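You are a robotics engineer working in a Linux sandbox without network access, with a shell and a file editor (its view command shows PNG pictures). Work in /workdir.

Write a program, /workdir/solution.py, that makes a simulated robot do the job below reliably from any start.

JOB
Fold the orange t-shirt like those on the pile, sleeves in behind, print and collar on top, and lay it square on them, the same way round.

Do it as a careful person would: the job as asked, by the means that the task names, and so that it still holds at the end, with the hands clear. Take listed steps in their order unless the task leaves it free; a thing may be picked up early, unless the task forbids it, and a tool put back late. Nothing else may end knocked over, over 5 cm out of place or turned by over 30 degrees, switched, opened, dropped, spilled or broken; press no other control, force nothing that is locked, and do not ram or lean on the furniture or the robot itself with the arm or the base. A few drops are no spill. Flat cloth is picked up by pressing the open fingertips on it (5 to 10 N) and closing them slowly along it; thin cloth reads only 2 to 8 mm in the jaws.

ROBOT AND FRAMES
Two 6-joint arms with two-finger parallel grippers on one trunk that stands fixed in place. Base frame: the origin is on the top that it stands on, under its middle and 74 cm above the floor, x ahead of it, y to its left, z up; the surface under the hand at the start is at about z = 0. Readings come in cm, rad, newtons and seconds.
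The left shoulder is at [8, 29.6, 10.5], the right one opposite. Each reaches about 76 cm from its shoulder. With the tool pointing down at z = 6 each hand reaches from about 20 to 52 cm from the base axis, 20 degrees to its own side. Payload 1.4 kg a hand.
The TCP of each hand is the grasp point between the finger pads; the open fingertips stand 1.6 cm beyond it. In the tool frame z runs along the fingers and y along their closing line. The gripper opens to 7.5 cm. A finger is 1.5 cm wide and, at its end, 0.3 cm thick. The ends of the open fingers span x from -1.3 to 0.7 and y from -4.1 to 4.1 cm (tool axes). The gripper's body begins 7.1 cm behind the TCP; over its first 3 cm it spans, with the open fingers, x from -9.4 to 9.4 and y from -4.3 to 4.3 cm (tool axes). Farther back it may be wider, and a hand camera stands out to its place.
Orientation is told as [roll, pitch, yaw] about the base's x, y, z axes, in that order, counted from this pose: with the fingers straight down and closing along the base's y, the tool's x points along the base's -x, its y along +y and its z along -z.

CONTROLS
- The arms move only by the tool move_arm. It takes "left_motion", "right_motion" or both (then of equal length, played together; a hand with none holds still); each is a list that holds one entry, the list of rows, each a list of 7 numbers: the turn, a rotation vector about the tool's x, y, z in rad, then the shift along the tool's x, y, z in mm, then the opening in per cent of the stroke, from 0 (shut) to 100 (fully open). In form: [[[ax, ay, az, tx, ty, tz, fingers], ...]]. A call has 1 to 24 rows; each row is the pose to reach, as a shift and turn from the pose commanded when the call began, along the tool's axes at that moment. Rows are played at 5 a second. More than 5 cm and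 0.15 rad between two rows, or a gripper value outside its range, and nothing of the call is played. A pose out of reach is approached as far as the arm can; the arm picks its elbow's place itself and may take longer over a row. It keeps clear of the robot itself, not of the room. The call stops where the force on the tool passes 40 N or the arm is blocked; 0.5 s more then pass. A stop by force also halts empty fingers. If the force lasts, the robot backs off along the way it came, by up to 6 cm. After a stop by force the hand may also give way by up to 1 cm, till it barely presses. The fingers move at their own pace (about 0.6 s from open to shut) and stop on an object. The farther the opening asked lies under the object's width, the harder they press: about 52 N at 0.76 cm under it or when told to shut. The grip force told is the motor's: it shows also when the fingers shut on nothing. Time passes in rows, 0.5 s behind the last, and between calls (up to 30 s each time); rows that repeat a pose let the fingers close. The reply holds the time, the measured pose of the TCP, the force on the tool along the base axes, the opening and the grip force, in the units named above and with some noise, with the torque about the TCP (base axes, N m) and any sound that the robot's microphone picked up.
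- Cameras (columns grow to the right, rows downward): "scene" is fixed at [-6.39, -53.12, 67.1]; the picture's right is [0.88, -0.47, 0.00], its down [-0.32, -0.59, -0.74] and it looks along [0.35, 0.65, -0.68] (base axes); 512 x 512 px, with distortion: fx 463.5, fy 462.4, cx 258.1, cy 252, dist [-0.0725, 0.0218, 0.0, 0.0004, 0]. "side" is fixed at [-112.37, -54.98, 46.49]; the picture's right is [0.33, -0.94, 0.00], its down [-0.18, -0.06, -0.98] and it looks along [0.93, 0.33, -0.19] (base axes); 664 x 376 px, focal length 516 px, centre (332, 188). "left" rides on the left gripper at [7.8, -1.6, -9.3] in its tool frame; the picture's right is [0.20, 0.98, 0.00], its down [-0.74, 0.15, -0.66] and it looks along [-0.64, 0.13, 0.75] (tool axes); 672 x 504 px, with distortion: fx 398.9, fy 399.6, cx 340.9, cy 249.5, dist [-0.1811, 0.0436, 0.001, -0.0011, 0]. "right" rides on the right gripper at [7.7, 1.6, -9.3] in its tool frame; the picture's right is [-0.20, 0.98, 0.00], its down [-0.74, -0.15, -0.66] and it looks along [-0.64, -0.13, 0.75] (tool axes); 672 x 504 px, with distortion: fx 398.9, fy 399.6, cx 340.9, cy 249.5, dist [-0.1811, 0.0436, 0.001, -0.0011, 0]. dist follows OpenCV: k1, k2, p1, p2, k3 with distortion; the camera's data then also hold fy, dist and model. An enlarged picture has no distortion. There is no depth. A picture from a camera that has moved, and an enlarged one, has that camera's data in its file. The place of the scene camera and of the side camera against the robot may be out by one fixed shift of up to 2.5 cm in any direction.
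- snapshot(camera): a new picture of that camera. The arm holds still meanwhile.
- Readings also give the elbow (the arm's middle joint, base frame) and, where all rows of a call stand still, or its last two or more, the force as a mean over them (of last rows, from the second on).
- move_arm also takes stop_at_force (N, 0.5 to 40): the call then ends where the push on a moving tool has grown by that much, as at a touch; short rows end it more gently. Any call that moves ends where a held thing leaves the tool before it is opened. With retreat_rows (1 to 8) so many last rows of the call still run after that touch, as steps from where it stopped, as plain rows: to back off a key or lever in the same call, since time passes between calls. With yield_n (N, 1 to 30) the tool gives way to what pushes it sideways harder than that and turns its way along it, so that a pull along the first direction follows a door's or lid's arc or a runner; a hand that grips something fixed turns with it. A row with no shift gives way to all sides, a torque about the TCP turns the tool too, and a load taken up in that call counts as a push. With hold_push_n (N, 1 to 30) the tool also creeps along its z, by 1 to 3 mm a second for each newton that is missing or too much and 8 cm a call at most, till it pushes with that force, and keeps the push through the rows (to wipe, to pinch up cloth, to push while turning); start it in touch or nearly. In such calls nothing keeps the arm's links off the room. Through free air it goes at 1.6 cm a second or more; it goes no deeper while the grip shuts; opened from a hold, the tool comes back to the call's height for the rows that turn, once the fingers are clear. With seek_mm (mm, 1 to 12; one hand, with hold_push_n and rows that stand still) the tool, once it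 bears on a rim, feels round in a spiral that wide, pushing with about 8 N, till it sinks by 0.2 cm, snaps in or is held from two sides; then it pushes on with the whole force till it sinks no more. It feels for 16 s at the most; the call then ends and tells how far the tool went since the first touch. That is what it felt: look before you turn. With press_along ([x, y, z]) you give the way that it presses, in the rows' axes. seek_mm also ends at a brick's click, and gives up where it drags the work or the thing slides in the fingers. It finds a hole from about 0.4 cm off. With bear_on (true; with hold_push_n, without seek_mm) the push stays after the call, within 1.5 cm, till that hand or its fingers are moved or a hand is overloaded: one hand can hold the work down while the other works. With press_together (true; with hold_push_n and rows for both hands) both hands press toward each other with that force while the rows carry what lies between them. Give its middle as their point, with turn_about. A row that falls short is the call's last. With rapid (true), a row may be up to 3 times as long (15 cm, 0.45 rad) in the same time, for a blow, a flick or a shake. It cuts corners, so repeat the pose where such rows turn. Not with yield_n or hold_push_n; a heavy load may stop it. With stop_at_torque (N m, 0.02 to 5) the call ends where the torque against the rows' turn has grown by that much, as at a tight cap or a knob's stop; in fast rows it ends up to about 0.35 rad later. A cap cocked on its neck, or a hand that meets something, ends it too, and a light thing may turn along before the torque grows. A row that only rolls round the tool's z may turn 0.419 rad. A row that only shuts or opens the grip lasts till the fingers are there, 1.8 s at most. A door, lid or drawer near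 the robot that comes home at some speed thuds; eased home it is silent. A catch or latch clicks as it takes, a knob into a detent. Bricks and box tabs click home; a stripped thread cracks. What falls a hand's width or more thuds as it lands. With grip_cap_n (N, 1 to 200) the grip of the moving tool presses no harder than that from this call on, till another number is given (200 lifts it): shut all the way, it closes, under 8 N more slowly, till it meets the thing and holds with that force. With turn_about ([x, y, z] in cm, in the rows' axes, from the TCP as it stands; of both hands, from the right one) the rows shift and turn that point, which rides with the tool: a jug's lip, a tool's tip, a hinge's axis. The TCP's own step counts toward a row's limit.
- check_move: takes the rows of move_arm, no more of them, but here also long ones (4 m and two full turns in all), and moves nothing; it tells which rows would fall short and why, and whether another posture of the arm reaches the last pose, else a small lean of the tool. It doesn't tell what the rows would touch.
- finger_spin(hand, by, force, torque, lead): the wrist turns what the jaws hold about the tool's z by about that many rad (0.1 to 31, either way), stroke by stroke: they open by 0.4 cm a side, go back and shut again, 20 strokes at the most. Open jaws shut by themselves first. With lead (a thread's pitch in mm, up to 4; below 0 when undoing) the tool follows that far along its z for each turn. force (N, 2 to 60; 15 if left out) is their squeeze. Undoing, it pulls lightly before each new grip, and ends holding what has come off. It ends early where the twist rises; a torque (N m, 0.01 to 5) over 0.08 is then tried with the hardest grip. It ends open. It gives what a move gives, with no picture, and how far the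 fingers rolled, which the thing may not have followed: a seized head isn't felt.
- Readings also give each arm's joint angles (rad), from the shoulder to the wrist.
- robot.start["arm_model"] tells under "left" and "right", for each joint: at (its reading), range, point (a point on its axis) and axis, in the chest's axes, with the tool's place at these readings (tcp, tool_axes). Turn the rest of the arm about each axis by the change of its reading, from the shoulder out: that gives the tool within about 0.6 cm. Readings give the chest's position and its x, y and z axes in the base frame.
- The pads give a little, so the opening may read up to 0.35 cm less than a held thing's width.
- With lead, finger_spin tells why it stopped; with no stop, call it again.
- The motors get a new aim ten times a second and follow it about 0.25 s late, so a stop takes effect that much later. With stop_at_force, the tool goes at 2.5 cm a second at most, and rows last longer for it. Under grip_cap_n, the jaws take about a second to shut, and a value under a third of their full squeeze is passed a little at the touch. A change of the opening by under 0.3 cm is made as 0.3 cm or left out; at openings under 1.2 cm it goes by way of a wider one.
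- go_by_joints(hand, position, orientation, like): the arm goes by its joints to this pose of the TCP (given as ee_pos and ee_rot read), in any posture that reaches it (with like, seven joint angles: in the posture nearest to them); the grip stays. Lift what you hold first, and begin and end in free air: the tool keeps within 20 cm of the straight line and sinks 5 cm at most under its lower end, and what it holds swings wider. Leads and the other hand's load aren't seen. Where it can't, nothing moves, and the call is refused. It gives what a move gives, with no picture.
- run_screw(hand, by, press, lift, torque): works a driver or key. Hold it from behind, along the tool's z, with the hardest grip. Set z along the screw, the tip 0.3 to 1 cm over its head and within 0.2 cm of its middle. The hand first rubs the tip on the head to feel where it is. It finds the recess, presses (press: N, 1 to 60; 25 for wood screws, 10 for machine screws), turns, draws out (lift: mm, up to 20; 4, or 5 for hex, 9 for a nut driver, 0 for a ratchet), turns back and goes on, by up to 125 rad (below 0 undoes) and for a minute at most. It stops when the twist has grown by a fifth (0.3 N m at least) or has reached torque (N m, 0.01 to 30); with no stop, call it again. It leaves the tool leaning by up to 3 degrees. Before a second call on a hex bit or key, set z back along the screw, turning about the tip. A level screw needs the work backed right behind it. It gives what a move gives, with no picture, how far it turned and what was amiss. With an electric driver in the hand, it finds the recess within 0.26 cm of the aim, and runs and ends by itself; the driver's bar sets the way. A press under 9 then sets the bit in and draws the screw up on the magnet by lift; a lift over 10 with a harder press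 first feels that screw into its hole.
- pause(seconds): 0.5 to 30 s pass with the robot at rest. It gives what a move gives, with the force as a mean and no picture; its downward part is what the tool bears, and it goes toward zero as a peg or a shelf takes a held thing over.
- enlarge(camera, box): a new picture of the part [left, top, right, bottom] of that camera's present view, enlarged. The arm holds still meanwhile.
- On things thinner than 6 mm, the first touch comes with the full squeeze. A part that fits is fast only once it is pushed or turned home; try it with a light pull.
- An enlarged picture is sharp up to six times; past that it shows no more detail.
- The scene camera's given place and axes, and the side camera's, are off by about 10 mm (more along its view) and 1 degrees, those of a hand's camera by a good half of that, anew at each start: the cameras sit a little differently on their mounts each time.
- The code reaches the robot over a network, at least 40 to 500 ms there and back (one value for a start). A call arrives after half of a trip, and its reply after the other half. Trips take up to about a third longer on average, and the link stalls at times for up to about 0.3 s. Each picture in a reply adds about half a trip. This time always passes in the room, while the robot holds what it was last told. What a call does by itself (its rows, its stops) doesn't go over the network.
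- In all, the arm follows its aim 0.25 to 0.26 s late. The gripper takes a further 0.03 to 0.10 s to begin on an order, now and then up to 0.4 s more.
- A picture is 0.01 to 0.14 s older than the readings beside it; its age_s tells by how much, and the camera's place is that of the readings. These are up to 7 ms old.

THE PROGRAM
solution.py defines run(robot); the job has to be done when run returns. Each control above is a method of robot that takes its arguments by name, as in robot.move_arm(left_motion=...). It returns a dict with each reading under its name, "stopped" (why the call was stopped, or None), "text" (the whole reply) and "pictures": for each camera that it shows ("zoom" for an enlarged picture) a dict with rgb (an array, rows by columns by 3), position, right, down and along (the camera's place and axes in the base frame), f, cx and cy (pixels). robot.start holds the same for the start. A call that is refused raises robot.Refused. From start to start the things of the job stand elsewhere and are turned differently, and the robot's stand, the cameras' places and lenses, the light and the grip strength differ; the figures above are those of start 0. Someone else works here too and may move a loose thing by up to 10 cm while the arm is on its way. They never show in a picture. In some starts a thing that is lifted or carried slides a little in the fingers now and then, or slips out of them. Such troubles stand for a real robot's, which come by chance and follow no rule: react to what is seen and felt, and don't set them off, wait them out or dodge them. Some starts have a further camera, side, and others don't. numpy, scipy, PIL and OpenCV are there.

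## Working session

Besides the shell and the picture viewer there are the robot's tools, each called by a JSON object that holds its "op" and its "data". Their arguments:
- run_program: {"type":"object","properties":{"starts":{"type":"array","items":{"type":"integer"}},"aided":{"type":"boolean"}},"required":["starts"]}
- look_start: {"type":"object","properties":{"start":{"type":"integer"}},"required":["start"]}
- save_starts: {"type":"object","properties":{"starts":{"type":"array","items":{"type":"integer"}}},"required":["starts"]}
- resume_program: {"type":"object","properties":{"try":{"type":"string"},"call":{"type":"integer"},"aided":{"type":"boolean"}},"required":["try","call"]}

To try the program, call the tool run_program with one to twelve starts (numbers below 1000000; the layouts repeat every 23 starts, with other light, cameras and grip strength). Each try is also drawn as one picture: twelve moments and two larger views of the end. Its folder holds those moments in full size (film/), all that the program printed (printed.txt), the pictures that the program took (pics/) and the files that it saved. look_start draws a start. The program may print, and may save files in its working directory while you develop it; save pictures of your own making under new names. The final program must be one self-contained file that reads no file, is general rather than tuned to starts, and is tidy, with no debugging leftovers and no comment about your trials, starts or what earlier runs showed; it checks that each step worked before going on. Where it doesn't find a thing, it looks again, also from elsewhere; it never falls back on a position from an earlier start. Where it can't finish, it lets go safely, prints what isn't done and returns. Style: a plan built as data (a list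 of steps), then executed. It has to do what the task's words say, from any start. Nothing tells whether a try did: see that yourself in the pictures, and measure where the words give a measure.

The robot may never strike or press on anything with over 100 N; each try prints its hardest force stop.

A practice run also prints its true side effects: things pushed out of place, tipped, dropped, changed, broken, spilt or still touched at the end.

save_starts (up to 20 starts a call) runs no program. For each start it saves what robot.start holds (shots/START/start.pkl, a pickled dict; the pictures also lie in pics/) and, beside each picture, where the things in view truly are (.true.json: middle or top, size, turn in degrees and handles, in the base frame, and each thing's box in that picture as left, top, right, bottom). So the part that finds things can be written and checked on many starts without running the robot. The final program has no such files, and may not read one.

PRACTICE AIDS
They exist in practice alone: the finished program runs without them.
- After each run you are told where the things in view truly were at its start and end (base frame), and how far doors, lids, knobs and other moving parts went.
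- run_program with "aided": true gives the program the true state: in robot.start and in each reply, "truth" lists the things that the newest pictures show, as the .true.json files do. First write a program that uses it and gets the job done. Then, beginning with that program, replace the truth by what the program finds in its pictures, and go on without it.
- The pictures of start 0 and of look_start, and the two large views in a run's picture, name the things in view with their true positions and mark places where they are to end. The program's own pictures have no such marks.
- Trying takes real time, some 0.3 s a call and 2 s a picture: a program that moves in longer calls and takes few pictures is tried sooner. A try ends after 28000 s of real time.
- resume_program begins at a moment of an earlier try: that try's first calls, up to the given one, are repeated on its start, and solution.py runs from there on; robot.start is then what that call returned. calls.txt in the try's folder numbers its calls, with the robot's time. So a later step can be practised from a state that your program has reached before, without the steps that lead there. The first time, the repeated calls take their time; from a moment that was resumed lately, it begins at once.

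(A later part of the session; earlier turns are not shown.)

```bash
cd /workdir; ls; ls src; wc -l src/*; cat src/p1_body.py src/p2_motion.py
```

```text
an1.py
cache
cal0.py
dry.py
fake.py
k0.py
k1.py
lg.py
mont.py
outl.py
pics
probe_samples.pkl
rooms.py
runs
sfm1.py
sfm2.py
sfm3.py
sfm4.py
sfm5.py
shots
solution.py
src
src_v1
start0
t1.py
t10.py
t11.py
t12.py
t13.py
t14.py
t2.py
t3.py
t4.py
t5.py
t6.py
t7.py
t8.py
t9.py
tk.py
tl.py
tr.py
tv.py
v
base0.py
dev.py
e1.py
e10.py
e11.py
e12.py
e13.py
e2.py
e3.py
e4.py
e5.py
e6.py
e7.py
e8.py
e9.py
e_common.py
kin0.py
old_p3.py
p1_body.py
p2_motion.py
p3_pictures.py
p4_survey.py
p5_eyes.py
p6_shape.py
p7_grip.py
    72 src/base0.py
    74 src/dev.py
    22 src/e1.py
    13 src/e10.py
    18 src/e11.py
    17 src/e12.py
    46 src/e13.py
    49 src/e2.py
    95 src/e3.py
   147 src/e4.py
   104 src/e5.py
    66 src/e6.py
    49 src/e7.py
    55 src/e8.py
    35 src/e9.py
    42 src/e_common.py
    78 src/kin0.py
    74 src/old_p3.py
   162 src/p1_body.py
   234 src/p2_motion.py
   115 src/p3_pictures.py
   135 src/p4_survey.py
   278 src/p5_eyes.py
    77 src/p6_shape.py
   147 src/p7_grip.py
  2204 total
"""Unfold a crumpled t-shirt, fold it like those on the pile and lay it on them."""
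import itertools

import cv2
import numpy as np
from scipy import linalg, ndimage, optimize
from scipy.spatial.transform import Rotation

# ---------------------------------------------------------------- the robot's body
# Lengths are in cm, angles in rad. Joints: yaw, shoulder, elbow, wrist pitch, wrist yaw, roll.

HANDS = ("left", "right")
OTHER = {"left": "right", "right": "left"}
SIDE = {"left": 1.0, "right": -1.0}
ARM_BASE = {hand: np.array([6.0, 30.0 * SIDE[hand]]) for hand in HANDS}
SHOULDER_OUT, SHOULDER_UP = 2.0, 10.5
UPPER_ARM, FOREARM, WRIST_LINK, FOREARM_BEND = 26.4, 25.22, 7.39, 0.2398
WRIST_IN_TOOL = np.array([-4.4, 0.0, -16.63])
JOINT_LOW = {"left": np.array([-3.019, -1.536, 0.035, -1.536, -1.45, -2.059]),
             "right": np.array([-2.583, -1.536, 0.035, -1.536, -1.45, -2.059])}
JOINT_HIGH = {"left": np.array([2.583, 2.059, 3.054, 1.536, 1.45, 2.059]),
              "right": np.array([3.019, 2.059, 3.054, 1.536, 1.45, 2.059])}
JOINT_STIFFNESS = np.array([80.0, 80.0, 80.0, 10.0, 10.0, 10.0])
JOINT_FRICTION = np.array([0.006, 0.008, 0.015, 0.014, 0.019, 0.022])
JOINT_DROOP = np.array([0.0, 0.006, -0.002, -0.003, 0.0, 0.0])
STROKE, FINGER_BEYOND = 7.5, 1.6
TOOL_DOWN = np.diag([-1.0, 1.0, -1.0])
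UP = np.array([0.0, 0.0, 1.0])

# Balls that cover the hand: centre in the tool's axes, radius, share of the opening added to y.
HAND_BALLS = np.array([
    [-0.3, 0.3, 0.6, 1.0, 0.5], [-0.3, -0.3, 0.6, 1.0, -0.5],
    [-1.5, 1.0, -2.5, 1.8, 0.5], [-1.5, -1.0, -2.5, 1.8, -0.5],
    [-3.2, 1.3, -6.0, 2.6, 0.5], [-3.2, -1.3, -6.0, 2.6, -0.5],
    [-4.4, 0.0, -9.5, 4.8, 0.0], [-4.4, 0.0, -13.0, 3.5, 0.0], [-4.4, 0.0, -16.6, 3.8, 0.0],
    [-8.0, 1.4, -7.0, 2.1, 0.5], [-8.0, -1.4, -7.0, 2.1, -0.5],
    [8.8, 0.0, -10.6, 3.4, 0.0], [3.0, 0.0, -11.3, 2.0, 0.0]])
WRIST_BALL = 8
# Balls that cover the wrist link, the forearm and the upper arm: centre in the link's axes, radius.
LINK_BALLS = [np.array([[-6.3, 0.0, 7.1, 4.1]]),
              np.array([[0.0, 0.0, 25.2, 5.1], [-1.5, 0.0, 19.6, 4.0], [-3.0, 0.0, 13.0, 4.1],
                        [-4.0, 3.5, 3.9, 5.1], [-4.0, -3.5, 3.9, 5.1]]),
              np.array([[0.5, 0.0, 25.7, 5.8], [0.0, 0.0, 18.5, 4.7], [0.0, 0.0, 9.0, 4.4], [0.0, 0.0, 0.0, 5.6]])]
RADII = np.concatenate([balls[:, 3] for balls in [HAND_BALLS] + LINK_BALLS] + [[6.0]])
TRUNK_BALLS = np.array([[0, 0, 2, 5.6], [0, 0, 7, 4.8]]
                       + [[-0.37 * (z - 8), 0, z, 2.8] for z in range(12, 60, 4)]
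                       + [[-19, 0, 62, 4.0], [-15, 0, 70, 8.0]], float)


def unit(v):
    return v / np.linalg.norm(v, axis=-1, keepdims=True)


def heading(angle):
    return np.stack([np.cos(angle), np.sin(angle)], -1)


def bearing(v):
    return np.arctan2(v[..., 1], v[..., 0])


def wrap(angle):
    return (angle + np.pi) % (2 * np.pi) - np.pi


def at_height(xy, z):
    xy = np.asarray(xy, float)[..., :2]
    return np.concatenate([xy, np.broadcast_to(z, xy.shape[:-1])[..., None]], -1)


def spin(axis, angle):
    """Rotation matrices about the x, y or z axis (0, 1, 2) for any array of angles."""
    angle = np.asarray(angle, float)
    i, j = (axis + 1) % 3, (axis + 2) % 3
    matrix = np.zeros(angle.shape + (3, 3))
    matrix[..., axis, axis] = 1.0
    matrix[..., i, i] = matrix[..., j, j] = np.cos(angle)
    matrix[..., j, i] = np.sin(angle)
    matrix[..., i, j] = -np.sin(angle)
    return matrix


def angle_between(first, second):
    return np.arccos(np.clip(((first * second).sum((-1, -2)) - 1) / 2, -1, 1))


def joints_for(hand, position, axes):
    """The joint angles for a tool pose, and how far they stay from their limits."""
    wrist = np.asarray(position, float) + axes @ WRIST_IN_TOOL
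    out = wrist[..., :2] - ARM_BASE[hand]
    yaw = bearing(out)
    local = spin(2, -yaw) @ axes
    pitch = np.arctan2(local[..., 0, 2], local[..., 2, 2]) % (2 * np.pi)
    swing = np.arcsin(np.clip(local[..., 1, 2], -1, 1))
    across = local[..., 0, :] * np.cos(pitch)[..., None] - local[..., 2, :] * np.sin(pitch)[..., None]
    roll = np.arctan2(-across[..., 1], across[..., 0])
    ahead = np.linalg.norm(out, axis=-1) - SHOULDER_OUT - WRIST_LINK * np.sin(pitch)
    above = wrist[..., 2] - SHOULDER_UP - WRIST_LINK * np.cos(pitch)
    stretch = (ahead ** 2 + above ** 2 - UPPER_ARM ** 2 - FOREARM ** 2) / (2 * UPPER_ARM * FOREARM)
    bend = np.arccos(np.clip(stretch, -1, 1))
    shoulder = np.arctan2(ahead, above) - np.arctan2(FOREARM * np.sin(bend),
                                                     UPPER_ARM + FOREARM * np.cos(bend))
    elbow = bend + FOREARM_BEND
    joints = np.stack([yaw, shoulder, elbow, pitch - shoulder - elbow, swing, roll], -1)
    slack = np.minimum(joints - JOINT_LOW[hand], JOINT_HIGH[hand] - joints).min(-1)
    return joints, np.minimum(slack, 0.96 - stretch)


def arm_points(hand, joints):
    """The shoulder, the elbow and both wrist joints."""
    outward = at_height(heading(joints[..., 0]), 0.0)

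    def along(pitch):
        return outward * np.sin(pitch)[..., None] + UP * np.cos(pitch)[..., None]

    pitches = np.cumsum(joints[..., 1:4], -1)
    shoulder = at_height(ARM_BASE[hand], SHOULDER_UP) + SHOULDER_OUT * outward
    elbow = shoulder + UPPER_ARM * along(pitches[..., 0])
    knuckle = elbow + FOREARM * along(pitches[..., 1] - FOREARM_BEND)
    return shoulder, elbow, knuckle, knuckle + WRIST_LINK * along(pitches[..., 2])


def pose_of(hand, joints):
    """The tool's position and axes for joint angles."""
    axes = (spin(2, joints[..., 0]) @ spin(1, joints[..., 1:4].sum(-1))
            @ spin(0, -joints[..., 4]) @ spin(2, joints[..., 5]))
    return arm_points(hand, joints)[3] - axes @ WRIST_IN_TOOL, axes


def tip_of(hand, joints):
    """The place between the fingertips, and the tool's axes."""
    position, axes = pose_of(hand, joints)
    return position + FINGER_BEYOND * axes[..., 2], axes


def balls_of(hand, joints, opening=STROKE):
    """The centres of the balls (see RADII) that cover the hand and the arm."""
    position, axes = pose_of(hand, joints)
    local = HAND_BALLS[:, :3] + np.outer(HAND_BALLS[:, 4] * opening, [0, 1, 0])
    balls = [position[..., None, :] + local @ np.swapaxes(axes, -1, -2)]
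    roots, yaw = arm_points(hand, joints), spin(2, joints[..., 0])
    for link, local in zip((2, 1, 0), LINK_BALLS):
        axes = yaw @ spin(1, joints[..., 1:link + 2].sum(-1))
        balls.append(roots[link][..., None, :] + local[:, :3] @ np.swapaxes(axes, -1, -2))
    return np.concatenate(balls + [0 * position[..., None, :] + at_height(ARM_BASE[hand], 3.0)], -2)


def gaps(balls, radii, others, other_radii):
    """How far each ball is from the nearest of some others."""
    square = ((balls ** 2).sum(-1)[..., :, None] + (others ** 2).sum(-1)[..., None, :]
              - 2 * balls @ np.swapaxes(others, -1, -2))
    return (np.sqrt(np.abs(square)) - other_radii).min(-1) - radii


def gap(balls, radii, others, other_radii):
    return gaps(balls, radii, others, other_radii).min(-1)


def push_offset(hand, joints, force):
    """How far the soft joints have to be commanded past their place to push with a force (N)."""
    steps = pose_of(hand, joints + 1e-4 * np.eye(6))[0] - pose_of(hand, joints)[0]
    return steps @ force / 1e-4 / 100 / JOINT_STIFFNESS


# ---------------------------------------------------------------- moving

class Failure(Exception):
    """A step did not work."""


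class Room:
    """What the arms have to keep clear of: the table, the wall and the pile."""

    def __init__(self):
        self.walls = []
        self.edges = []
        self.pile = None

    def wall_distance(self, points):
        distance = np.full(np.shape(points)[:-1], 99.0)
        for normal, offset in self.walls:
            distance = np.minimum(distance, offset - points[..., :2] @ normal)
        return distance

    def clearance(self, points):
        """How far points on the table are from the wall, the edges and what stands on it."""
        distances = [self.wall_distance(points), np.linalg.norm(points, axis=-1) - 5.5]
        distances += [offset + 2.0 - points @ normal for normal, offset in self.edges]
        distances += [np.linalg.norm(points - base, axis=-1) - 5.0 for base in ARM_BASE.values()]
        if self.pile:
            distances.append(self.pile.distance(points))
        return np.minimum.reduce(distances)

    def strain(self, hand, points):
        """Roughly, by how many cm points on the table lie outside a hand's easy reach."""
        out = points - ARM_BASE[hand]
        reach = np.linalg.norm(out, axis=-1)
        share = np.clip(-out @ ARM_BASE[hand] / (reach ** 2 + 1), 0, 1)
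        pole = np.linalg.norm(ARM_BASE[hand] + share[..., None] * out, axis=-1)
        return sum(np.maximum(value, 0) for value in (
            19 - reach, reach - 62, 0.1 * (reach - 48), 13 - pole, 9 - self.wall_distance(points)))

    def leeway(self, balls, floor=-9.0):
        """By how many cm the parts of an arm could still come nearer to things."""
        hand, fingers = slice(0, len(HAND_BALLS)), 4
        heights = balls[..., 2] - RADII
        if self.pile:
            heights = heights - self.pile.top * np.clip(1.5 - self.pile.distance(balls[..., :2]) / RADII, 0, 1)
        outward = unit(balls[..., -2, :2] - balls[..., -1, :2])
        return np.concatenate([
            (self.wall_distance(balls) - RADII)[..., :-2] - 2.5,
            gaps(balls[..., :-3, :], RADII[:-3], TRUNK_BALLS[:, :3], TRUNK_BALLS[:, 3]) - 1.5,
            gaps(balls[..., hand, :], RADII[hand], balls[..., -5:, :], RADII[-5:]) - 2.0,
            heights[..., fingers:-1] - 1.5, (heights[..., hand].min(-1) - floor)[..., None],
            ((balls[..., WRIST_BALL, :2] - balls[..., -1, :2]) * outward).sum(-1, keepdims=True) - 7.0], -1)

    def crowding(self, balls, floor=-9.0, margin=0.0):
        """By how many cm an arm comes nearer to things than it should."""
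        return np.maximum(margin - self.leeway(balls, floor).min(-1), 0)


def arms_crowding(balls, others, margin=0.0):
    return np.maximum(2.0 + margin - gap(balls, RADII, others, RADII), 0)


def passable(crowding, limit):
    """Whether a way is nowhere more crowded than a limit, or than its ends are."""
    return crowding.max() <= max(limit, crowding[0] + 0.3, crowding[-1] + 0.3)


TRAVEL_WEIGHTS = np.array([1.5, 1.2, 1.0, 0.8, 0.8, 0.7])
DRAWN_IN = np.array([-0.7, 1.9, 1.2, 0.0])
PARKINGS = np.array([[yaw, *bends, 0.0, 0.0] for yaw in np.arange(-2.2, 2.3, 0.2)
                     for bends in ((-0.3, 1.6, 1.3), (-0.7, 1.9, 1.3), (-0.6, 1.3, 1.2))])


class Arms:
    """Plans the arms' ways in joint angles and plays them as rows."""

    def __init__(self, robot, room):
        self.robot, self.room = robot, room
        self.reading = robot.start
        self.random = np.random.default_rng(0)
        self.command, self.joints, self.lead, self.bias = {}, {}, {}, {}
        self.misread = dict.fromkeys(HANDS, np.zeros(6))
        self.opening = {hand: self.width(hand) if self.reading[hand + "_finger_force"] < 5 else 0.0
                        for hand in HANDS}
        for hand in HANDS:
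            self.take_over(hand)

    def width(self, hand):
        return self.reading[hand + "_width"]

    def read_pose(self, hand):
        turn = Rotation.from_euler("xyz", self.reading[hand + "_ee_rot"]).as_matrix()
        return np.array(self.reading[hand + "_ee_pos"]), turn @ TOOL_DOWN

    def measured_joints(self, hand):
        return joints_for(hand, *self.read_pose(hand))[0] + self.misread[hand]

    def measured(self, hand):
        return tip_of(hand, self.measured_joints(hand))

    def pose(self, hand):
        return tip_of(hand, self.joints[hand])

    def balls(self, hand):
        return balls_of(hand, self.joints[hand], self.opening[hand])

    def take_over(self, hand):
        """Go on from the measured pose, as the robot does at the start and after a stop."""
        self.command[hand] = self.read_pose(hand)
        self.joints[hand] = self.measured_joints(hand)
        self.lead[hand], self.bias[hand] = np.zeros(6), np.zeros(6)

    def play(self, ways, speed=20.0, openings=None, rest=0, rows=1, **options):
        """Go through lists of joint angles together, at one speed (cm/s) or at one for each leg."""
        openings = openings or {}
        legs = max([len(way) for way in ways.values()] + [1])
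        ways = {hand: np.array([self.joints[hand]] + list(ways.get(hand, [self.joints[hand]] * legs)))
                for hand in HANDS if hand in ways or hand in openings}
        fine = np.linspace(0, legs, 12 * legs + 1)

        def between(way, places):
            return np.stack([np.interp(places, np.arange(legs + 1), angles) for angles in way.T], -1)

        effort, speed = np.full(len(fine) - 1, 1e-6), np.repeat(np.broadcast_to(speed, legs), 12)
        for hand, way in ways.items():
            positions, axes = pose_of(hand, between(way, fine))
            effort = np.maximum.reduce([effort,
                                        np.linalg.norm(np.diff(positions, axis=0), axis=1) * 5 / speed,
                                        angle_between(axes[1:], axes[:-1]) / np.clip(speed / 110, 0.1, 0.3)])
        clock = np.concatenate([[0], np.cumsum(effort)])
        count = max(int(np.ceil(clock[-1])), rows)
        places = np.interp(np.linspace(0, clock[-1], count + 1)[1:], clock, fine)
        places = np.concatenate([places, [legs] * rest])
        shares = np.minimum(np.arange(1, count + rest + 1) / count, 1)
        self.send({hand: between(way, places) for hand, way in ways.items()},
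                  {hand: self.opening[hand] + shares * (openings.get(hand, self.opening[hand])
                                                        - self.opening[hand]) for hand in ways}, **options)

    def send(self, joint_rows, opening_rows, **options):
        """Play rows of joint angles, each aimed ahead by what the joints' friction holds back."""
        for first in range(0, len(next(iter(joint_rows.values()))), 24):
            motions, rapid = {}, False
            for hand in joint_rows:
                origin, frame = self.command[hand]
                rows = []
                for joints, opening in zip(joint_rows[hand][first:first + 24],
                                           opening_rows[hand][first:first + 24]):
                    self.lead[hand] = np.clip(self.lead[hand] + 1.5 * (joints - self.joints[hand]),
                                              -JOINT_FRICTION, JOINT_FRICTION)
                    aim = np.clip(joints + self.lead[hand] + self.bias[hand] + JOINT_DROOP - self.misread[hand],
                                  JOINT_LOW[hand] + 0.02, JOINT_HIGH[hand] - 0.02)
                    position, axes = pose_of(hand, aim)
                    rapid |= bool(np.linalg.norm(position - self.command[hand][0]) > 4.8
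                                  or angle_between(axes, self.command[hand][1]) > 0.145)
                    self.joints[hand], self.opening[hand] = joints, float(opening)
                    self.command[hand] = position, axes
                    rows.append([*Rotation.from_matrix(frame.T @ axes).as_rotvec().tolist(),
                                 *(10 * frame.T @ (position - origin)).tolist(),
                                 float(np.clip(100 * opening / STROKE, 0, 100))])
                motions[hand + "_motion"] = [rows]
            self.reading = self.robot.move_arm(**motions, **options, **({"rapid": True} if rapid else {}))
            if self.reading["stopped"] or "out of reach" in self.reading["text"]:
                reason = self.reading["stopped"] or "a pose was out of reach"
                for hand in joint_rows:
                    self.settle(hand)
                raise Failure(reason)

    def settle(self, hand):
        """After a call that ended early, command the pose that the hand is in."""
        self.take_over(hand)
        try:
            self.reading = self.robot.go_by_joints(hand=hand, position=list(self.reading[hand + "_ee_pos"]),
                                                   orientation=list(self.reading[hand + "_ee_rot"]))
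        except self.robot.Refused:
            pass

    def trim(self, hands, tolerance=0.3):
        """Take out what the soft joints have stayed short of their aim."""
        hands = [hand for hand in hands
                 if np.linalg.norm(self.measured(hand)[0] - self.pose(hand)[0]) > tolerance]
        for hand in hands:
            error = np.clip(self.joints[hand] - self.measured_joints(hand), -0.08, 0.08)
            self.bias[hand] = self.bias[hand] + error
            self.lead[hand] = np.where(error * np.sign(self.lead[hand]) < -0.006,
                                       -0.4 * self.lead[hand], self.lead[hand])
        if hands:
            self.play({hand: [self.joints[hand]] for hand in hands})

    def curves(self, hand, goal, floor, spread):
        """Smooth ways to joint angles that keep clear of the room, as (cost, way, balls), the best first."""
        start, share = self.joints[hand], np.linspace(0, 1, 33)[:, None]
        guides = np.tile(start + np.array([[1 / 3], [2 / 3]]) * (goal - start), (150, 1, 1))
        guides[1::3, :, 1:5] += self.random.uniform(0.3, 1.5, (50, 1, 1)) * (DRAWN_IN - guides[1::3, :, 1:5])
        noise = self.random.normal(size=(150, 1, 6)) + 0.6 * self.random.normal(size=(150, 2, 6))
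        guides += noise * np.linspace(0, spread, 150)[:, None, None]
        ways = ((1 - share) ** 3 * start + share ** 3 * goal
                + 3 * share * (1 - share) * ((1 - share) * guides[:, :1] + share * guides[:, 1:]))
        ways = np.clip(ways, np.minimum.reduce([JOINT_LOW[hand] + [0.1, 0.1, 0.5, 0.1, 0.1, 0.1], start, goal]),
                       np.maximum.reduce([JOINT_HIGH[hand] - 0.1, start, goal]))
        balls = balls_of(hand, ways)
        tips = balls[..., :2, :].mean(-2)
        low = np.minimum.reduce([end[2] - 2.0 + 0.7 * np.linalg.norm((tips - end)[..., :2], axis=-1)
                                 for end in tips[0, [0, -1]]])
        crowding = self.room.crowding(balls, np.minimum(floor, low) - 2.0, 2.0)
        cost = np.linalg.norm(np.diff(ways, axis=1) * TRAVEL_WEIGHTS, axis=-1).sum(-1) + 0.3 * crowding.sum(-1)
        return [(cost[i], ways[i], balls[i]) for i in np.argsort(cost) if passable(crowding[i], 2.3)]

    def travel(self, goals, openings=None, floor=9.0, speed=28.0):
        """Move to joint angles by ways that clear the room and the other arm."""
        for spread in (0.7, 1.2, 1.8):
            choices = [self.curves(hand, goals[hand], floor, spread)[:150 if len(goals) == 1 else 12] if hand in goals
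                       else [(0.0, None, self.balls(hand))] for hand in HANDS]
            pairs = [(left, right, arms_crowding(left[2], right[2], 2.0)) for left, right in itertools.product(*choices)]
            pairs = [pair for pair in pairs if passable(pair[2], 2.0)]
            if pairs:
                pair = min(pairs, key=lambda pair: pair[0][0] + pair[1][0] + 0.3 * pair[2].sum())
                return self.play({hand: way[1][1:] for hand, way in zip(HANDS, pair) if hand in goals}, speed, openings)
        if len(goals) == 1:
            raise Failure("there is no clear way for the arm")
        first = max(HANDS, key=lambda hand: gap(balls_of(hand, goals[hand]), RADII, self.balls(OTHER[hand]), RADII))
        self.make_way(OTHER[first], balls_of(first, np.linspace(self.joints[first], goals[first], 5)[1:]), RADII)
        for hand in (first, OTHER[first]):
            self.travel({hand: goals[hand]}, openings and {hand: openings[hand]}, floor, speed)

    def make_way(self, hand, balls, radii, room=4.0):
        """Draw an idle arm back, if it is near balls that stand for the other's work."""
        balls, radii = balls.reshape(-1, 3), np.broadcast_to(radii, balls.shape[:-1]).ravel()
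        if gap(self.balls(hand), RADII, balls, radii) < room:
            parked = balls_of(hand, PARKINGS)
            cost = (2.0 * self.room.crowding(parked, margin=2.0) + 3.0 * (SIDE[hand] * PARKINGS[:, 0] < -1.3) + np.maximum(room + 5.0 - gap(parked, RADII, balls, radii), 0)
                    + 3.0 * arms_crowding(parked, self.balls(OTHER[hand]))
                    + np.linalg.norm((PARKINGS - self.joints[hand]) * TRAVEL_WEIGHTS, axis=1))
            self.travel({hand: PARKINGS[cost.argmin()]})
```

```bash
cd /workdir; cat src/p7_grip.py src/e_common.py src/e13.py src/dev.py
```

```text
# ---------------------------------------------------------------- handling cloth

def stop(place, height, turn=0.0, lean=(0.0, 0.0), give=0.3, speed=15.0):
    """A point on the fingertips' path.

    The tool has turned about the vertical by `turn` and its fingers lean by the level vector `lean`.
    The hands may stray by about `give` cm together, and they get there at `speed` cm/s."""
    return np.array([*place[:2], height, turn, *lean, give, speed])


def upright(axes):
    """The tool's axes with the fingers swung straight down."""
    swing = unit(np.cross(axes[:, 2], -UP) + 1e-9) * np.arccos(np.clip(-axes[2, 2], -1, 1))
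    return Rotation.from_rotvec(swing).as_matrix() @ axes


def soft_excess(value, width):
    return width * np.logaddexp(0, value / width)


class Route:
    """Joint angles that take one or both hands along paths of stops, clear of the room and each other."""

    def __init__(self, room, paths, starts, axes):
        self.room, self.hands = room, list(paths)
        stops = np.stack([[stop(tip[:2], tip[2])] + list(paths[hand])
                          for hand in paths for tip in tip_of(hand, starts[hand])[:1]], 1)
        steps = np.diff(stops, axis=0)
        counts = np.maximum(np.linalg.norm(steps[..., :3], axis=-1) / 6, np.abs(steps[..., 3]) / 0.3).max(1).astype(int) + 1
        stages = np.array([start + step * (index + 1) / count
                           for start, step, count in zip(stops, steps, counts) for index in range(count)])
        self.aims, self.speeds = stages[..., :3], np.repeat(stops[1:, 0, 7], counts)
        self.give = np.minimum(stages[:, 0, 6:7], [99.0, 99.0, 1.5])
        leans = Rotation.from_rotvec(np.cross(at_height(stages[..., 4:6], 0.0), UP).reshape(-1, 3)).as_matrix()
        self.wishes = leans.reshape(len(stages), -1, 3, 3) @ spin(2, stages[..., 3]) @ [axes[hand] for hand in paths]
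        first = np.array([starts[hand] for hand in paths])
        yaws = np.unwrap(bearing(np.concatenate([stops[:1], stages])[..., :2] - [ARM_BASE[hand] for hand in paths]), axis=0)
        joints = np.tile(first, (len(stages), 1, 1))
        joints[..., 0] += yaws[1:] - yaws[0]
        joints[..., 5] = np.clip(joints[..., 5] + yaws[1:] - yaws[0] - stages[..., 3], -1.9, 1.9)
        joints = self.improve(first, joints)
        self.ways = {hand: joints[:, index] for index, hand in enumerate(paths)}
        position, turn, leeway = self.measure(joints)
        self.cost = (self.misfits(joints) ** 2).sum(-1).mean() / 10
        self.possible = leeway.min() > -0.8 and np.abs(position).max() < 3.5

    def measure(self, joints):
        """For each stage: the misses in position and in turn, both weighted, and the leeways in cm."""
        tips, balls, turn, leeway = [], [], [], []
        for index, hand in enumerate(self.hands):
            own = joints[..., index, :]
            tip, axes = tip_of(hand, own)
            tips.append(tip)
            balls.append(balls_of(hand, own, 1.0))
            turn += [3.0 * (axes - self.wishes[:, index])[..., 1], 2.0 * (axes - self.wishes[:, index])[..., 2]]
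            leeway += [self.room.leeway(balls[-1]),
                       50 * (np.minimum(own - JOINT_LOW[hand] - [0, 0, 0.4, 0, 0, 0], JOINT_HIGH[hand] - own) - 0.07)]
        misses = [tip - self.aims[:, index] for index, tip in enumerate(tips)]
        position = [miss / self.give for miss in misses]
        if len(tips) == 2:
            span = np.linalg.norm(self.aims[:, 0] - self.aims[:, 1], axis=-1)
            position += [(misses[0] - misses[1]) / self.give,
                         (np.linalg.norm(tips[0] - tips[1], axis=-1) - span)[..., None] / 0.2]
            leeway += [gaps(own, RADII, other, RADII) - 2.0 for own, other in (balls, balls[::-1])]
        return [np.concatenate(part, -1) for part in (position, turn, leeway)]

    def misfits(self, joints):
        position, turn, leeway = self.measure(joints)
        return np.concatenate([position, turn, 2.0 * soft_excess(0.7 - leeway, 0.6)], -1)

    def improve(self, first, joints):
        """Damped Gauss-Newton steps on the misfits and on the joints' motion from stage to stage."""
        count, size = len(joints), first.size
        probes = 1e-4 * np.eye(size + 1, size, -1).reshape(-1, 1, *first.shape)
        weights = np.tile(4.0 * TRAVEL_WEIGHTS, len(first))
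        motion = np.kron(np.eye(count) - np.eye(count, k=-1), np.diag(weights))
        for damping in np.geomspace(10, 300, 28):
            misfits = self.misfits(joints + probes)
            slopes = np.swapaxes(misfits[1:] - misfits[0], 0, 1) / 1e-4
            moved = (np.diff(joints, axis=0, prepend=first[None]).reshape(count, size) * weights).ravel()
            matrix = linalg.block_diag(*(slopes @ np.swapaxes(slopes, 1, 2) + damping * np.eye(size)))
            step = np.linalg.solve(matrix + motion.T @ motion, (slopes @ misfits[0][..., None]).ravel() + moved @ motion)
            step = step.reshape(joints.shape)
            joints = joints - step / np.maximum(np.abs(step).max(-1, keepdims=True) * np.sqrt(damping), 1)
        return joints


class Grip:
    """A pinch at the cloth's edge that takes in `bite` cm of it, and the path to take it along."""

    def __init__(self, edge, inward, path, bite=2.8, slack=0.3, opening=4.0, height=0.0, tilt=0.0):
        self.inward, self.path, self.slack, self.opening = unit(inward), path, slack, opening
        self.height, self.tilt = height, tilt
        self.point = edge + (bite - opening / 2) * self.inward

    def postures(self, hand, room, half_turn):
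        """Ways to set both fingertips down, as joint angles high, low, down and shut, with their costs."""
        turns, leans = (values.ravel() for values in np.meshgrid(np.linspace(-1, 1, 5), np.radians(np.arange(-48, 49, 4))))
        yaws = bearing(self.inward) + turns * self.slack + (half_turn - 0.5) * np.pi
        axes = (spin(2, yaws) @ spin(0, (1 - 2 * half_turn) * self.tilt) @ spin(1, leans) @ TOOL_DOWN)[:, None]
        tips = at_height(self.point + np.outer([0, 0, 0.35 * self.opening], self.inward), self.height + np.array([4.0, 0, 0]))
        joints, slack = joints_for(hand, tips - FINGER_BEYOND * axes[..., 2], axes)
        good = slack.min(1) > 0.07
        joints = np.clip([[2.2, -1.2, 0], *np.eye(3)] @ joints[good], JOINT_LOW[hand] + 0.07, JOINT_HIGH[hand] - 0.07)
        crowding = room.crowding(balls_of(hand, joints[:, ::2], self.opening)).max(-1, initial=0)
        path = np.array([stop(self.point, 0.0)] + self.path)
        yaws = np.unwrap(bearing(path[:, :2] - ARM_BASE[hand]))
        rolls = joints[:, 2, 5:] + yaws - yaws[0] - path[:, 3]
        cost = (2.0 * leans[good] ** 2 + 0.4 * turns[good] ** 2 + 1.5 * crowding
                + (0.05 * rolls ** 2 + 2.0 * np.maximum(np.abs(rolls) - 1.6, 0) ** 2).max(1, initial=0))
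        best = [index for index in np.argsort(cost) if crowding[index] < 0.8][:60]
        return joints[best], cost[best]


def pinch_choices(room, grips):
    """For grips given by hand, the best postures for each way round of the tools, as (cost, postures by hand)."""
    for pair in itertools.product(*([grip.postures(hand, room, half) for half in (0, 1)] for hand, grip in grips.items())):
        ways, costs = zip(*pair)
        cost = costs[0]
        if len(grips) == 2:
            first, second = (balls_of(hand, way[:, ::2], grips[hand].opening) for hand, way in zip(grips, ways))
            crowding = arms_crowding(first[:, None], second[None], 4.0).max(-1, initial=0)
            cost = np.where(crowding < 4.0, costs[0][:, None] + costs[1] + 0.15 * crowding, np.inf)
        if np.isfinite(cost).any():
            picks = np.unravel_index(cost.argmin(), cost.shape)
            yield cost.min(), {hand: way[pick] for hand, way, pick in zip(grips, ways, picks)}


class Move:
    """The best way to take one of several sets of grips, each given by hand, along their paths."""

    def __init__(self, room, options, tries=4):
        choices = sorted(((cost, postures, grips) for grips in options for cost, postures in pinch_choices(room, grips)),
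                         key=lambda choice: choice[0])
        self.cost = np.inf
        for cost, postures, grips in choices[:tries]:
            if np.isfinite(self.cost) and cost > choices[0][0] + 0.4:
                break
            route = Route(room, {hand: grip.path for hand, grip in grips.items()},
                          {hand: way[3] + (way[1] - way[2]) / 2 for hand, way in postures.items()},
                          {hand: upright(pose_of(hand, way[3])[1]) for hand, way in postures.items()})
            if route.possible and cost + route.cost < self.cost:
                self.cost, self.grips, self.postures, self.route = cost + route.cost, grips, postures, route
        if not np.isfinite(self.cost):
            raise Failure("the arms do not reach or have no room for the move")

def snap(arms, *cams):
    for c in cams:
        if c in arms.robot.start["pictures"]: arms.robot.snapshot(camera=c)
def pinch(arms, move, force=4.0):
    grips, ways = move.grips, move.postures
    for h in grips:
        if len(grips) == 1: arms.make_way(OTHER[h], balls_of(h, np.array([*ways[h], arms.joints[h], *move.route.ways[h]])), RADII, 10)
    arms.travel({h: w[0] for h, w in ways.items()}, {h: g.opening for h, g in grips.items()})
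    arms.play({h: [w[1]] for h, w in ways.items()}); arms.trim(grips)
    arms.play({h: [w[2], w[2] + push_offset(h, w[2], -force * UP)] for h, w in ways.items()}, 8.0)
    snap(arms, *grips)
    arms.play({h: [w[3] + push_offset(h, w[3], -(force + 2) * UP)] for h, w in ways.items()}, openings=dict.fromkeys(grips, 0.0), rows=7)
    arms.play({h: [w[3], w[3] + (w[1] - w[2]) / 2] for h, w in ways.items()})
    snap(arms, *grips)
    if min(arms.width(h) for h in grips) < 0.08: raise Failure("empty")
def follow(arms, route, parts=1):
    for I in np.array_split(np.arange(len(route.speeds)), parts):
        arms.play({h: w[I] for h, w in route.ways.items()}, route.speeds[I])
        if parts > 1: snap(arms, "scene")
def release(arms, hands, op=2.5):
    snap(arms, *hands)
    arms.play({}, openings=dict.fromkeys(hands, op), rows=1)
    P = {h: arms.pose(h) for h in hands}
    follow(arms, Route(arms.room, {h: [stop(q, q[2], give=g, speed=12) for q, g in ((p - 4 * R[:, 2], .5), (p - 5 * R[:, 2] + 4 * UP, 2))] for h, (p, R) in P.items()}, arms.joints, {h: R for h, (p, R) in P.items()}))
def rectangle(s, along):
    pts = s.grid.points[s.mask]; a = bearing(along) + np.radians(np.arange(-20, 20, 0.5))
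    lo, hi = np.percentile(pts @ heading(np.r_[a - np.pi / 2, a]).T, [2, 98], axis=0).reshape(2, 2, -1)
    i = (hi - lo).prod(0).argmin(); ax = heading(np.array([a[i] - np.pi / 2, a[i]]))
    return (lo + hi)[:, i] / 2 @ ax, ax, (hi - lo)[:, i] / 0.96
def variant():
    for i in range(99):
        try: os.mkdir("/tmp/var/%d" % i); return i
        except FileExistsError: pass
def run(robot):
    r = Spy(robot)
    try: go(r, *restore(r, BASE, 0))
    except Exception: r.say(traceback.format_exc()); print("failed")
def delivery(E, b0, fold, cb, top, via=()):
    m = (E["left"] + E["right"]) / 2; half = np.linalg.norm(E["left"] - E["right"]) / 2 - 1.3; turn = wrap(cb - b0); cd = heading(cb)
    S = [(m, 10, 0, 1.5, 12), (m, 22, 0, 4, 14), (m + 0.1 * (fold - m), 29, 0.2 * turn, 6, 14), *via, (fold + 23 * cd, 26 + top, turn, 1.5, 16), (fold + 19.5 * cd, 21.5 + top, turn, .5, 8), (fold + 10 * cd, 15 + top, turn, .5, 10), (fold + 3 * cd, 7.5 + top, turn, .4, 10), (fold, 2.2 + top, turn, .3, 8)]
    return {h: Grip(E[h], heading(b0 - SIDE[h] * np.pi / 2), [stop(q + half * n, z, t, -0.5 * n, g, v) for q, z, t, g, v in S for n in [heading(b0 + t + SIDE[h] * np.pi / 2)]], slack=0.15) for h in HANDS}
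BASE = "012_start2"
def do(arms, options, parts=1):
    move = Move(arms.room, options); arms.robot.say("   move", round(move.cost, 1)); pinch(arms, move); follow(arms, move.route, parts); release(arms, move.grips)
def either(G): return [dict(zip(hs, G)) for hs in (HANDS, HANDS[::-1])]
def fold_path(m, goal, land, lean=0.9, side=np.zeros(2)):
    d = np.linalg.norm(goal - m); out = (m - goal) / d; top = (d + land) / 2
    return [stop(m - 0.85 * top * out, 0.85 * top, 0, side + 0.1 * out, 0.7, 16), stop(m - 1.15 * top * out, 0.85 * top, 0, side + 0.4 * lean * out, 0.5, 12), stop(goal, land, 0, side + lean * out, 0.3, 12)]
def go(r, arms, eyes):
    n = [0]; V = variant(); r.say("variant", V, time.ctime())
    def look(pts):
        r.tag = "look%d" % n[0]; s = eyes.outline(pts); r.tr(); r.tag = "work"
        t = r.truth; K = np.array(t["own_corners"] + [t["neck"]])[:, :2]; r.say("   area", s.area)
        draw(s, "top%d.png" % n[0], zip("1234n", K), grid=Grid(s.centre, 28, 0.125)); n[0] += 1
        return s
    def rim(p): return s.rim[np.linalg.norm(s.rim - p, axis=1).argmin()]
    def tip(p, d): return s.rim[((s.rim - p) @ unit(d) - 0.3 * np.linalg.norm(s.rim - p, axis=1)).argmax()]
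    box = lambda w, t0, t1: np.array([[x, t] for x in (-w, 0, w) for t in np.linspace(t0, t1, 5)])
    pl = Placement((24.6, -24.7), 1.488, 1)
    s = look(pl.on_table(np.maximum(PATTERN[::9], [-12, -9])))
    sc, pl = fit_pattern(s, 1.0 * (PATTERN[:, 0] > -9))[0]; out, along = pl.axes
    a, b = tip(pl.on_table(HEM_CORNER), out - along), tip(pl.on_table(SLEEVE_END), out + 0.3 * along); line = unit(b - a); G = []
    for p, l in ((a, line), (b, -line)):
        d = unit(s.inward(p) + 0.5 * l); m = p + 2.8 * d; q = pl.on_shirt(m)
        G.append(Grip(p, d, fold_path(m, pl.on_table([2 * 10.8 - q[0] + 1.7, q[1]]), 1.2)))
    do(arms, either(G))
    s = look(pl.on_table(box(12, -2, 49)))
    c, ax, size = rectangle(s, along); r.say("rect", c, np.degrees(bearing(ax[1])), size); sh = np.array([32, 0]) - c
    do(arms, either([Grip(e, -ax[0], [stop(e - 2.8 * ax[0] + k * sh, z, speed=10) for k, z in ((0.3, 2), (1, 1.5), (1, 0.8))]) for t in (-13, 13) for e in [rim(c + [size[0] / 2, t] @ ax)]]))
    s = look(c + sh + box(12, -25, 25) @ ax)
    c, ax, size = rectangle(s, along); r.say("rect", c, np.degrees(bearing(ax[1])), size); G = []; SH = []
    for k in (-1, 1):
        e, f = (tip(c + size / 2 * [k, j] @ ax, np.array([k, 0.8 * j]) @ ax) for j in (-1, 1)); SH.append(f)
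        e = rim(e + np.array([k * 0.5, 0.8]) @ ax); d = unit(np.array([-k, 0.3]) @ ax); m = e + 2.8 * d
        G.append(Grip(e, d, fold_path(m, m + ((f - m) @ ax[1] - 2.2) * ax[1], 1.8, 0.9, -0.3 * k * ax[0])))
    r.say("shoulders", SH); do(arms, either(G))
    s = look(c + box(12, -3, 25) @ ax)
    c, ax, size = rectangle(s, -along); r.say("rect", c, np.degrees(bearing(ax[1])), size)
    b0 = bearing(ax[1]); cb = -1.2; cd = heading(cb); turn = wrap(cb - b0); top = 0
    C = np.array([36., 0]); fold = C - 11 * cd; m = c + (size[1] / 2) * ax[1]; a = ax[1]; L = (m - np.mean(SH, 0)) @ a - 2.3
    S = [(m - .85 * L * a, .3 * L, 0, 1, 12, .2), (m - .45 * L * a, .7 * L, 0, 2, 12, 0), (m, L + 2, 0, 4, 12, 0), (m + 6 * a, L + 8, 0.2 * turn, 6, 12, 0), (fold - 8 * cd, L + 8, turn, 3, 16, 0), (fold - 1 * cd, L + 3, turn, 1.5, 16, 0), (fold + 3 * cd, L - 1 + top, turn, .5, 8, 0), (fold + .55 * L * cd, .65 * L + top, turn, .5, 10, .3), (fold + .85 * L * cd, .35 * L + top, turn, .4, 10, .7), (fold + L * cd, 2.0 + top, turn, .3, 8, 1.0)]
    G = {}
    for h, f in zip(("right", "left"), SH):
        e = rim(f + 1.3 * a - SIDE[h] * ax[0]); half = size[0] / 2 - 3.2
        G[h] = Grip(e, SIDE[h] * ax[0] + 0.3 * a, [stop(q + half * n, z, t, -0.4 * n - l * (cd if t else a), g, v) for q, z, t, g, v, l in S for n in [heading(b0 + t + SIDE[h] * np.pi / 2)]], 3.6, 0.3, 5.0, 0.3, 0.12)
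    do(arms, [G], 5)
    s = look(ring(C, 16.))


# ---- development only
import os, pickle, time, traceback
class Spy:
    def __init__(s, robot):
        s.r = robot; s.start = robot.start; s.Refused = robot.Refused; s.log = []; s.t0 = time.time(); s.f = open("dev.txt", "w", buffering=1); s.tag = ""
        s.truth = None; s.keep("start", {}, robot.start)
    def keep(s, name, k, r):
        r2 = dict(r); r2["pictures"] = {c: {**p, "rgb": None} for c, p in (r.get("pictures") or {}).items()}
        for c, p in (r.get("pictures") or {}).items():
            if name in ("start", "snapshot", "enlarge"): r2["pictures"][c]["png"] = cv2.imencode(".png", np.ascontiguousarray(p["rgb"]), [cv2.IMWRITE_PNG_COMPRESSION, 1])[1]
        if "arms" in vars(s):
            a = s.arms; r2["state"] = {n: dict(getattr(a, n)) for n in ("command", "joints", "lead", "bias", "opening")}
        with open("log.pkl", "ab") as f: pickle.dump((name, k, r2, s.tag), f)
        s.log.append(0)
        for t in r.get("truth") or []:
            if "neck" in t: s.truth = t
    def say(s, *a): print(*a, file=s.f)
    def __getattr__(s, name):
        def call(**k):
            r = getattr(s.r, name)(**k); s.keep(name, k, r)
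            f = lambda v: "(%.1f,%.1f,%.1f)" % tuple(v)
            line = f"#{len(s.log)-1} {s.tag} {name[:4]} real={time.time()-s.t0:.0f}"
            if "t" in r: line += f" t={r['t']:.1f}"
            for h in HANDS:
                if h + "_motion" in k:
                    s.arms.reading = r; m = s.arms.measured(h)[0]; e = m - s.arms.pose(h)[0]
                    line += f" {h[0].upper()}{len(k[h+'_motion'][0])}{f(m)} e{f(e)} F{f(r[h+'_force'])} w{r[h+'_width']}"
            s.say(line, r["stopped"] or "", *[l for l in r["text"].split("\n") if "out of reach" in l or "sound" in l or "heard" in l])
            return r
        return call
    def tr(s):
        t = s.truth
        if t: s.say("   T", " ".join("(%.0f,%.0f,%.0f)" % tuple(v) for v in t["own_corners"] + [t["neck"]]), t["lies_open"], t["top_z"])
import re
START = int(re.findall(r"start(\d+)", os.getcwd())[-1]) if "start" in os.getcwd() else int(os.environ.get("START", 2))

def restore(r, name, call):
    d = "/workdir/runs/" + name + "/"; log = []
    with open(d + "log.pkl", "rb") as f:
        while True:
            try: log.append(pickle.load(f))
            except EOFError: break
    cal = pickle.load(open(d + "cal.pkl", "rb")); now = r.start
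    first = cal[5] if len(cal) > 5 else log[0][2]
    pickle.dump(tuple(cal[:5]) + (first,), open("cal.pkl", "wb"))
    r.start = first; room = Room(); arms = Arms(r, room); eyes = Eyes(r, arms); r.arms = arms; arms.reading = now
    arms.misread, eyes.mount_error, room.walls, room.edges, p = cal[:5]
    room.pile = Pile(p["centre"], p["collar"], p["size"], p["top"])
    at = max(i for i, l in enumerate(log) if abs(l[2].get("t", -9) - now["t"]) < 0.05)
    for l in log[:at + 1]:
        for t in l[2].get("truth") or []:
            if "neck" in t: r.truth = t
    if "state" in log[at][2]:
        for n, v in log[at][2]["state"].items(): setattr(arms, n, v)
    else:
        for name, k, _, _ in log[:at + 1]:
            for h in HANDS:
                if h + "_motion" in k:
                    row = np.array(k[h + "_motion"][0][-1]); p, R = arms.command[h]
                    arms.command[h] = p + R @ row[3:6] / 10, R @ Rotation.from_rotvec(row[:3]).as_matrix(); arms.opening[h] = row[6] * STROKE / 100
        for h in HANDS: arms.joints[h] = joints_for(h, *arms.command[h])[0] + arms.misread[h] - JOINT_DROOP
    return arms, eyes
def draw(shirt, name, marks=(), lines=(), grid=None, height=0.8):
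    g = grid or Grid(shirt.centre, 40, 0.2); acc = 0; ws = 1e-12
    for v in shirt.views:
        w = (v.steepness(g) ** 6 * (v.from_above(v.clear, g, height) > 0.99))[..., None]; acc = acc + w * v.from_above(v.rgb, g, height); ws = ws + w
    im = np.ascontiguousarray((acc / ws)[::-1, ::-1, ::-1].astype(np.uint8)); n = len(im) - 1
    px = lambda p: (n - ((np.asarray(p)[..., :2] - g.corner) / g.cell)[..., ::-1]).round().astype(np.int32)
    for p in px(shirt.rim[::6]): cv2.circle(im, tuple(map(int, p)), 0, (0, 255, 255), -1)
    for l in lines: cv2.polylines(im, [px(l)], True, (255, 255, 0), 1)
    for t, p in marks: cv2.circle(im, tuple(map(int, px(p))), 2, (255, 0, 0), -1); cv2.putText(im, t, tuple(map(int, px(p) + 3)), 0, 0.45, (255, 0, 0), 1)
    cv2.imwrite(name, im)
```

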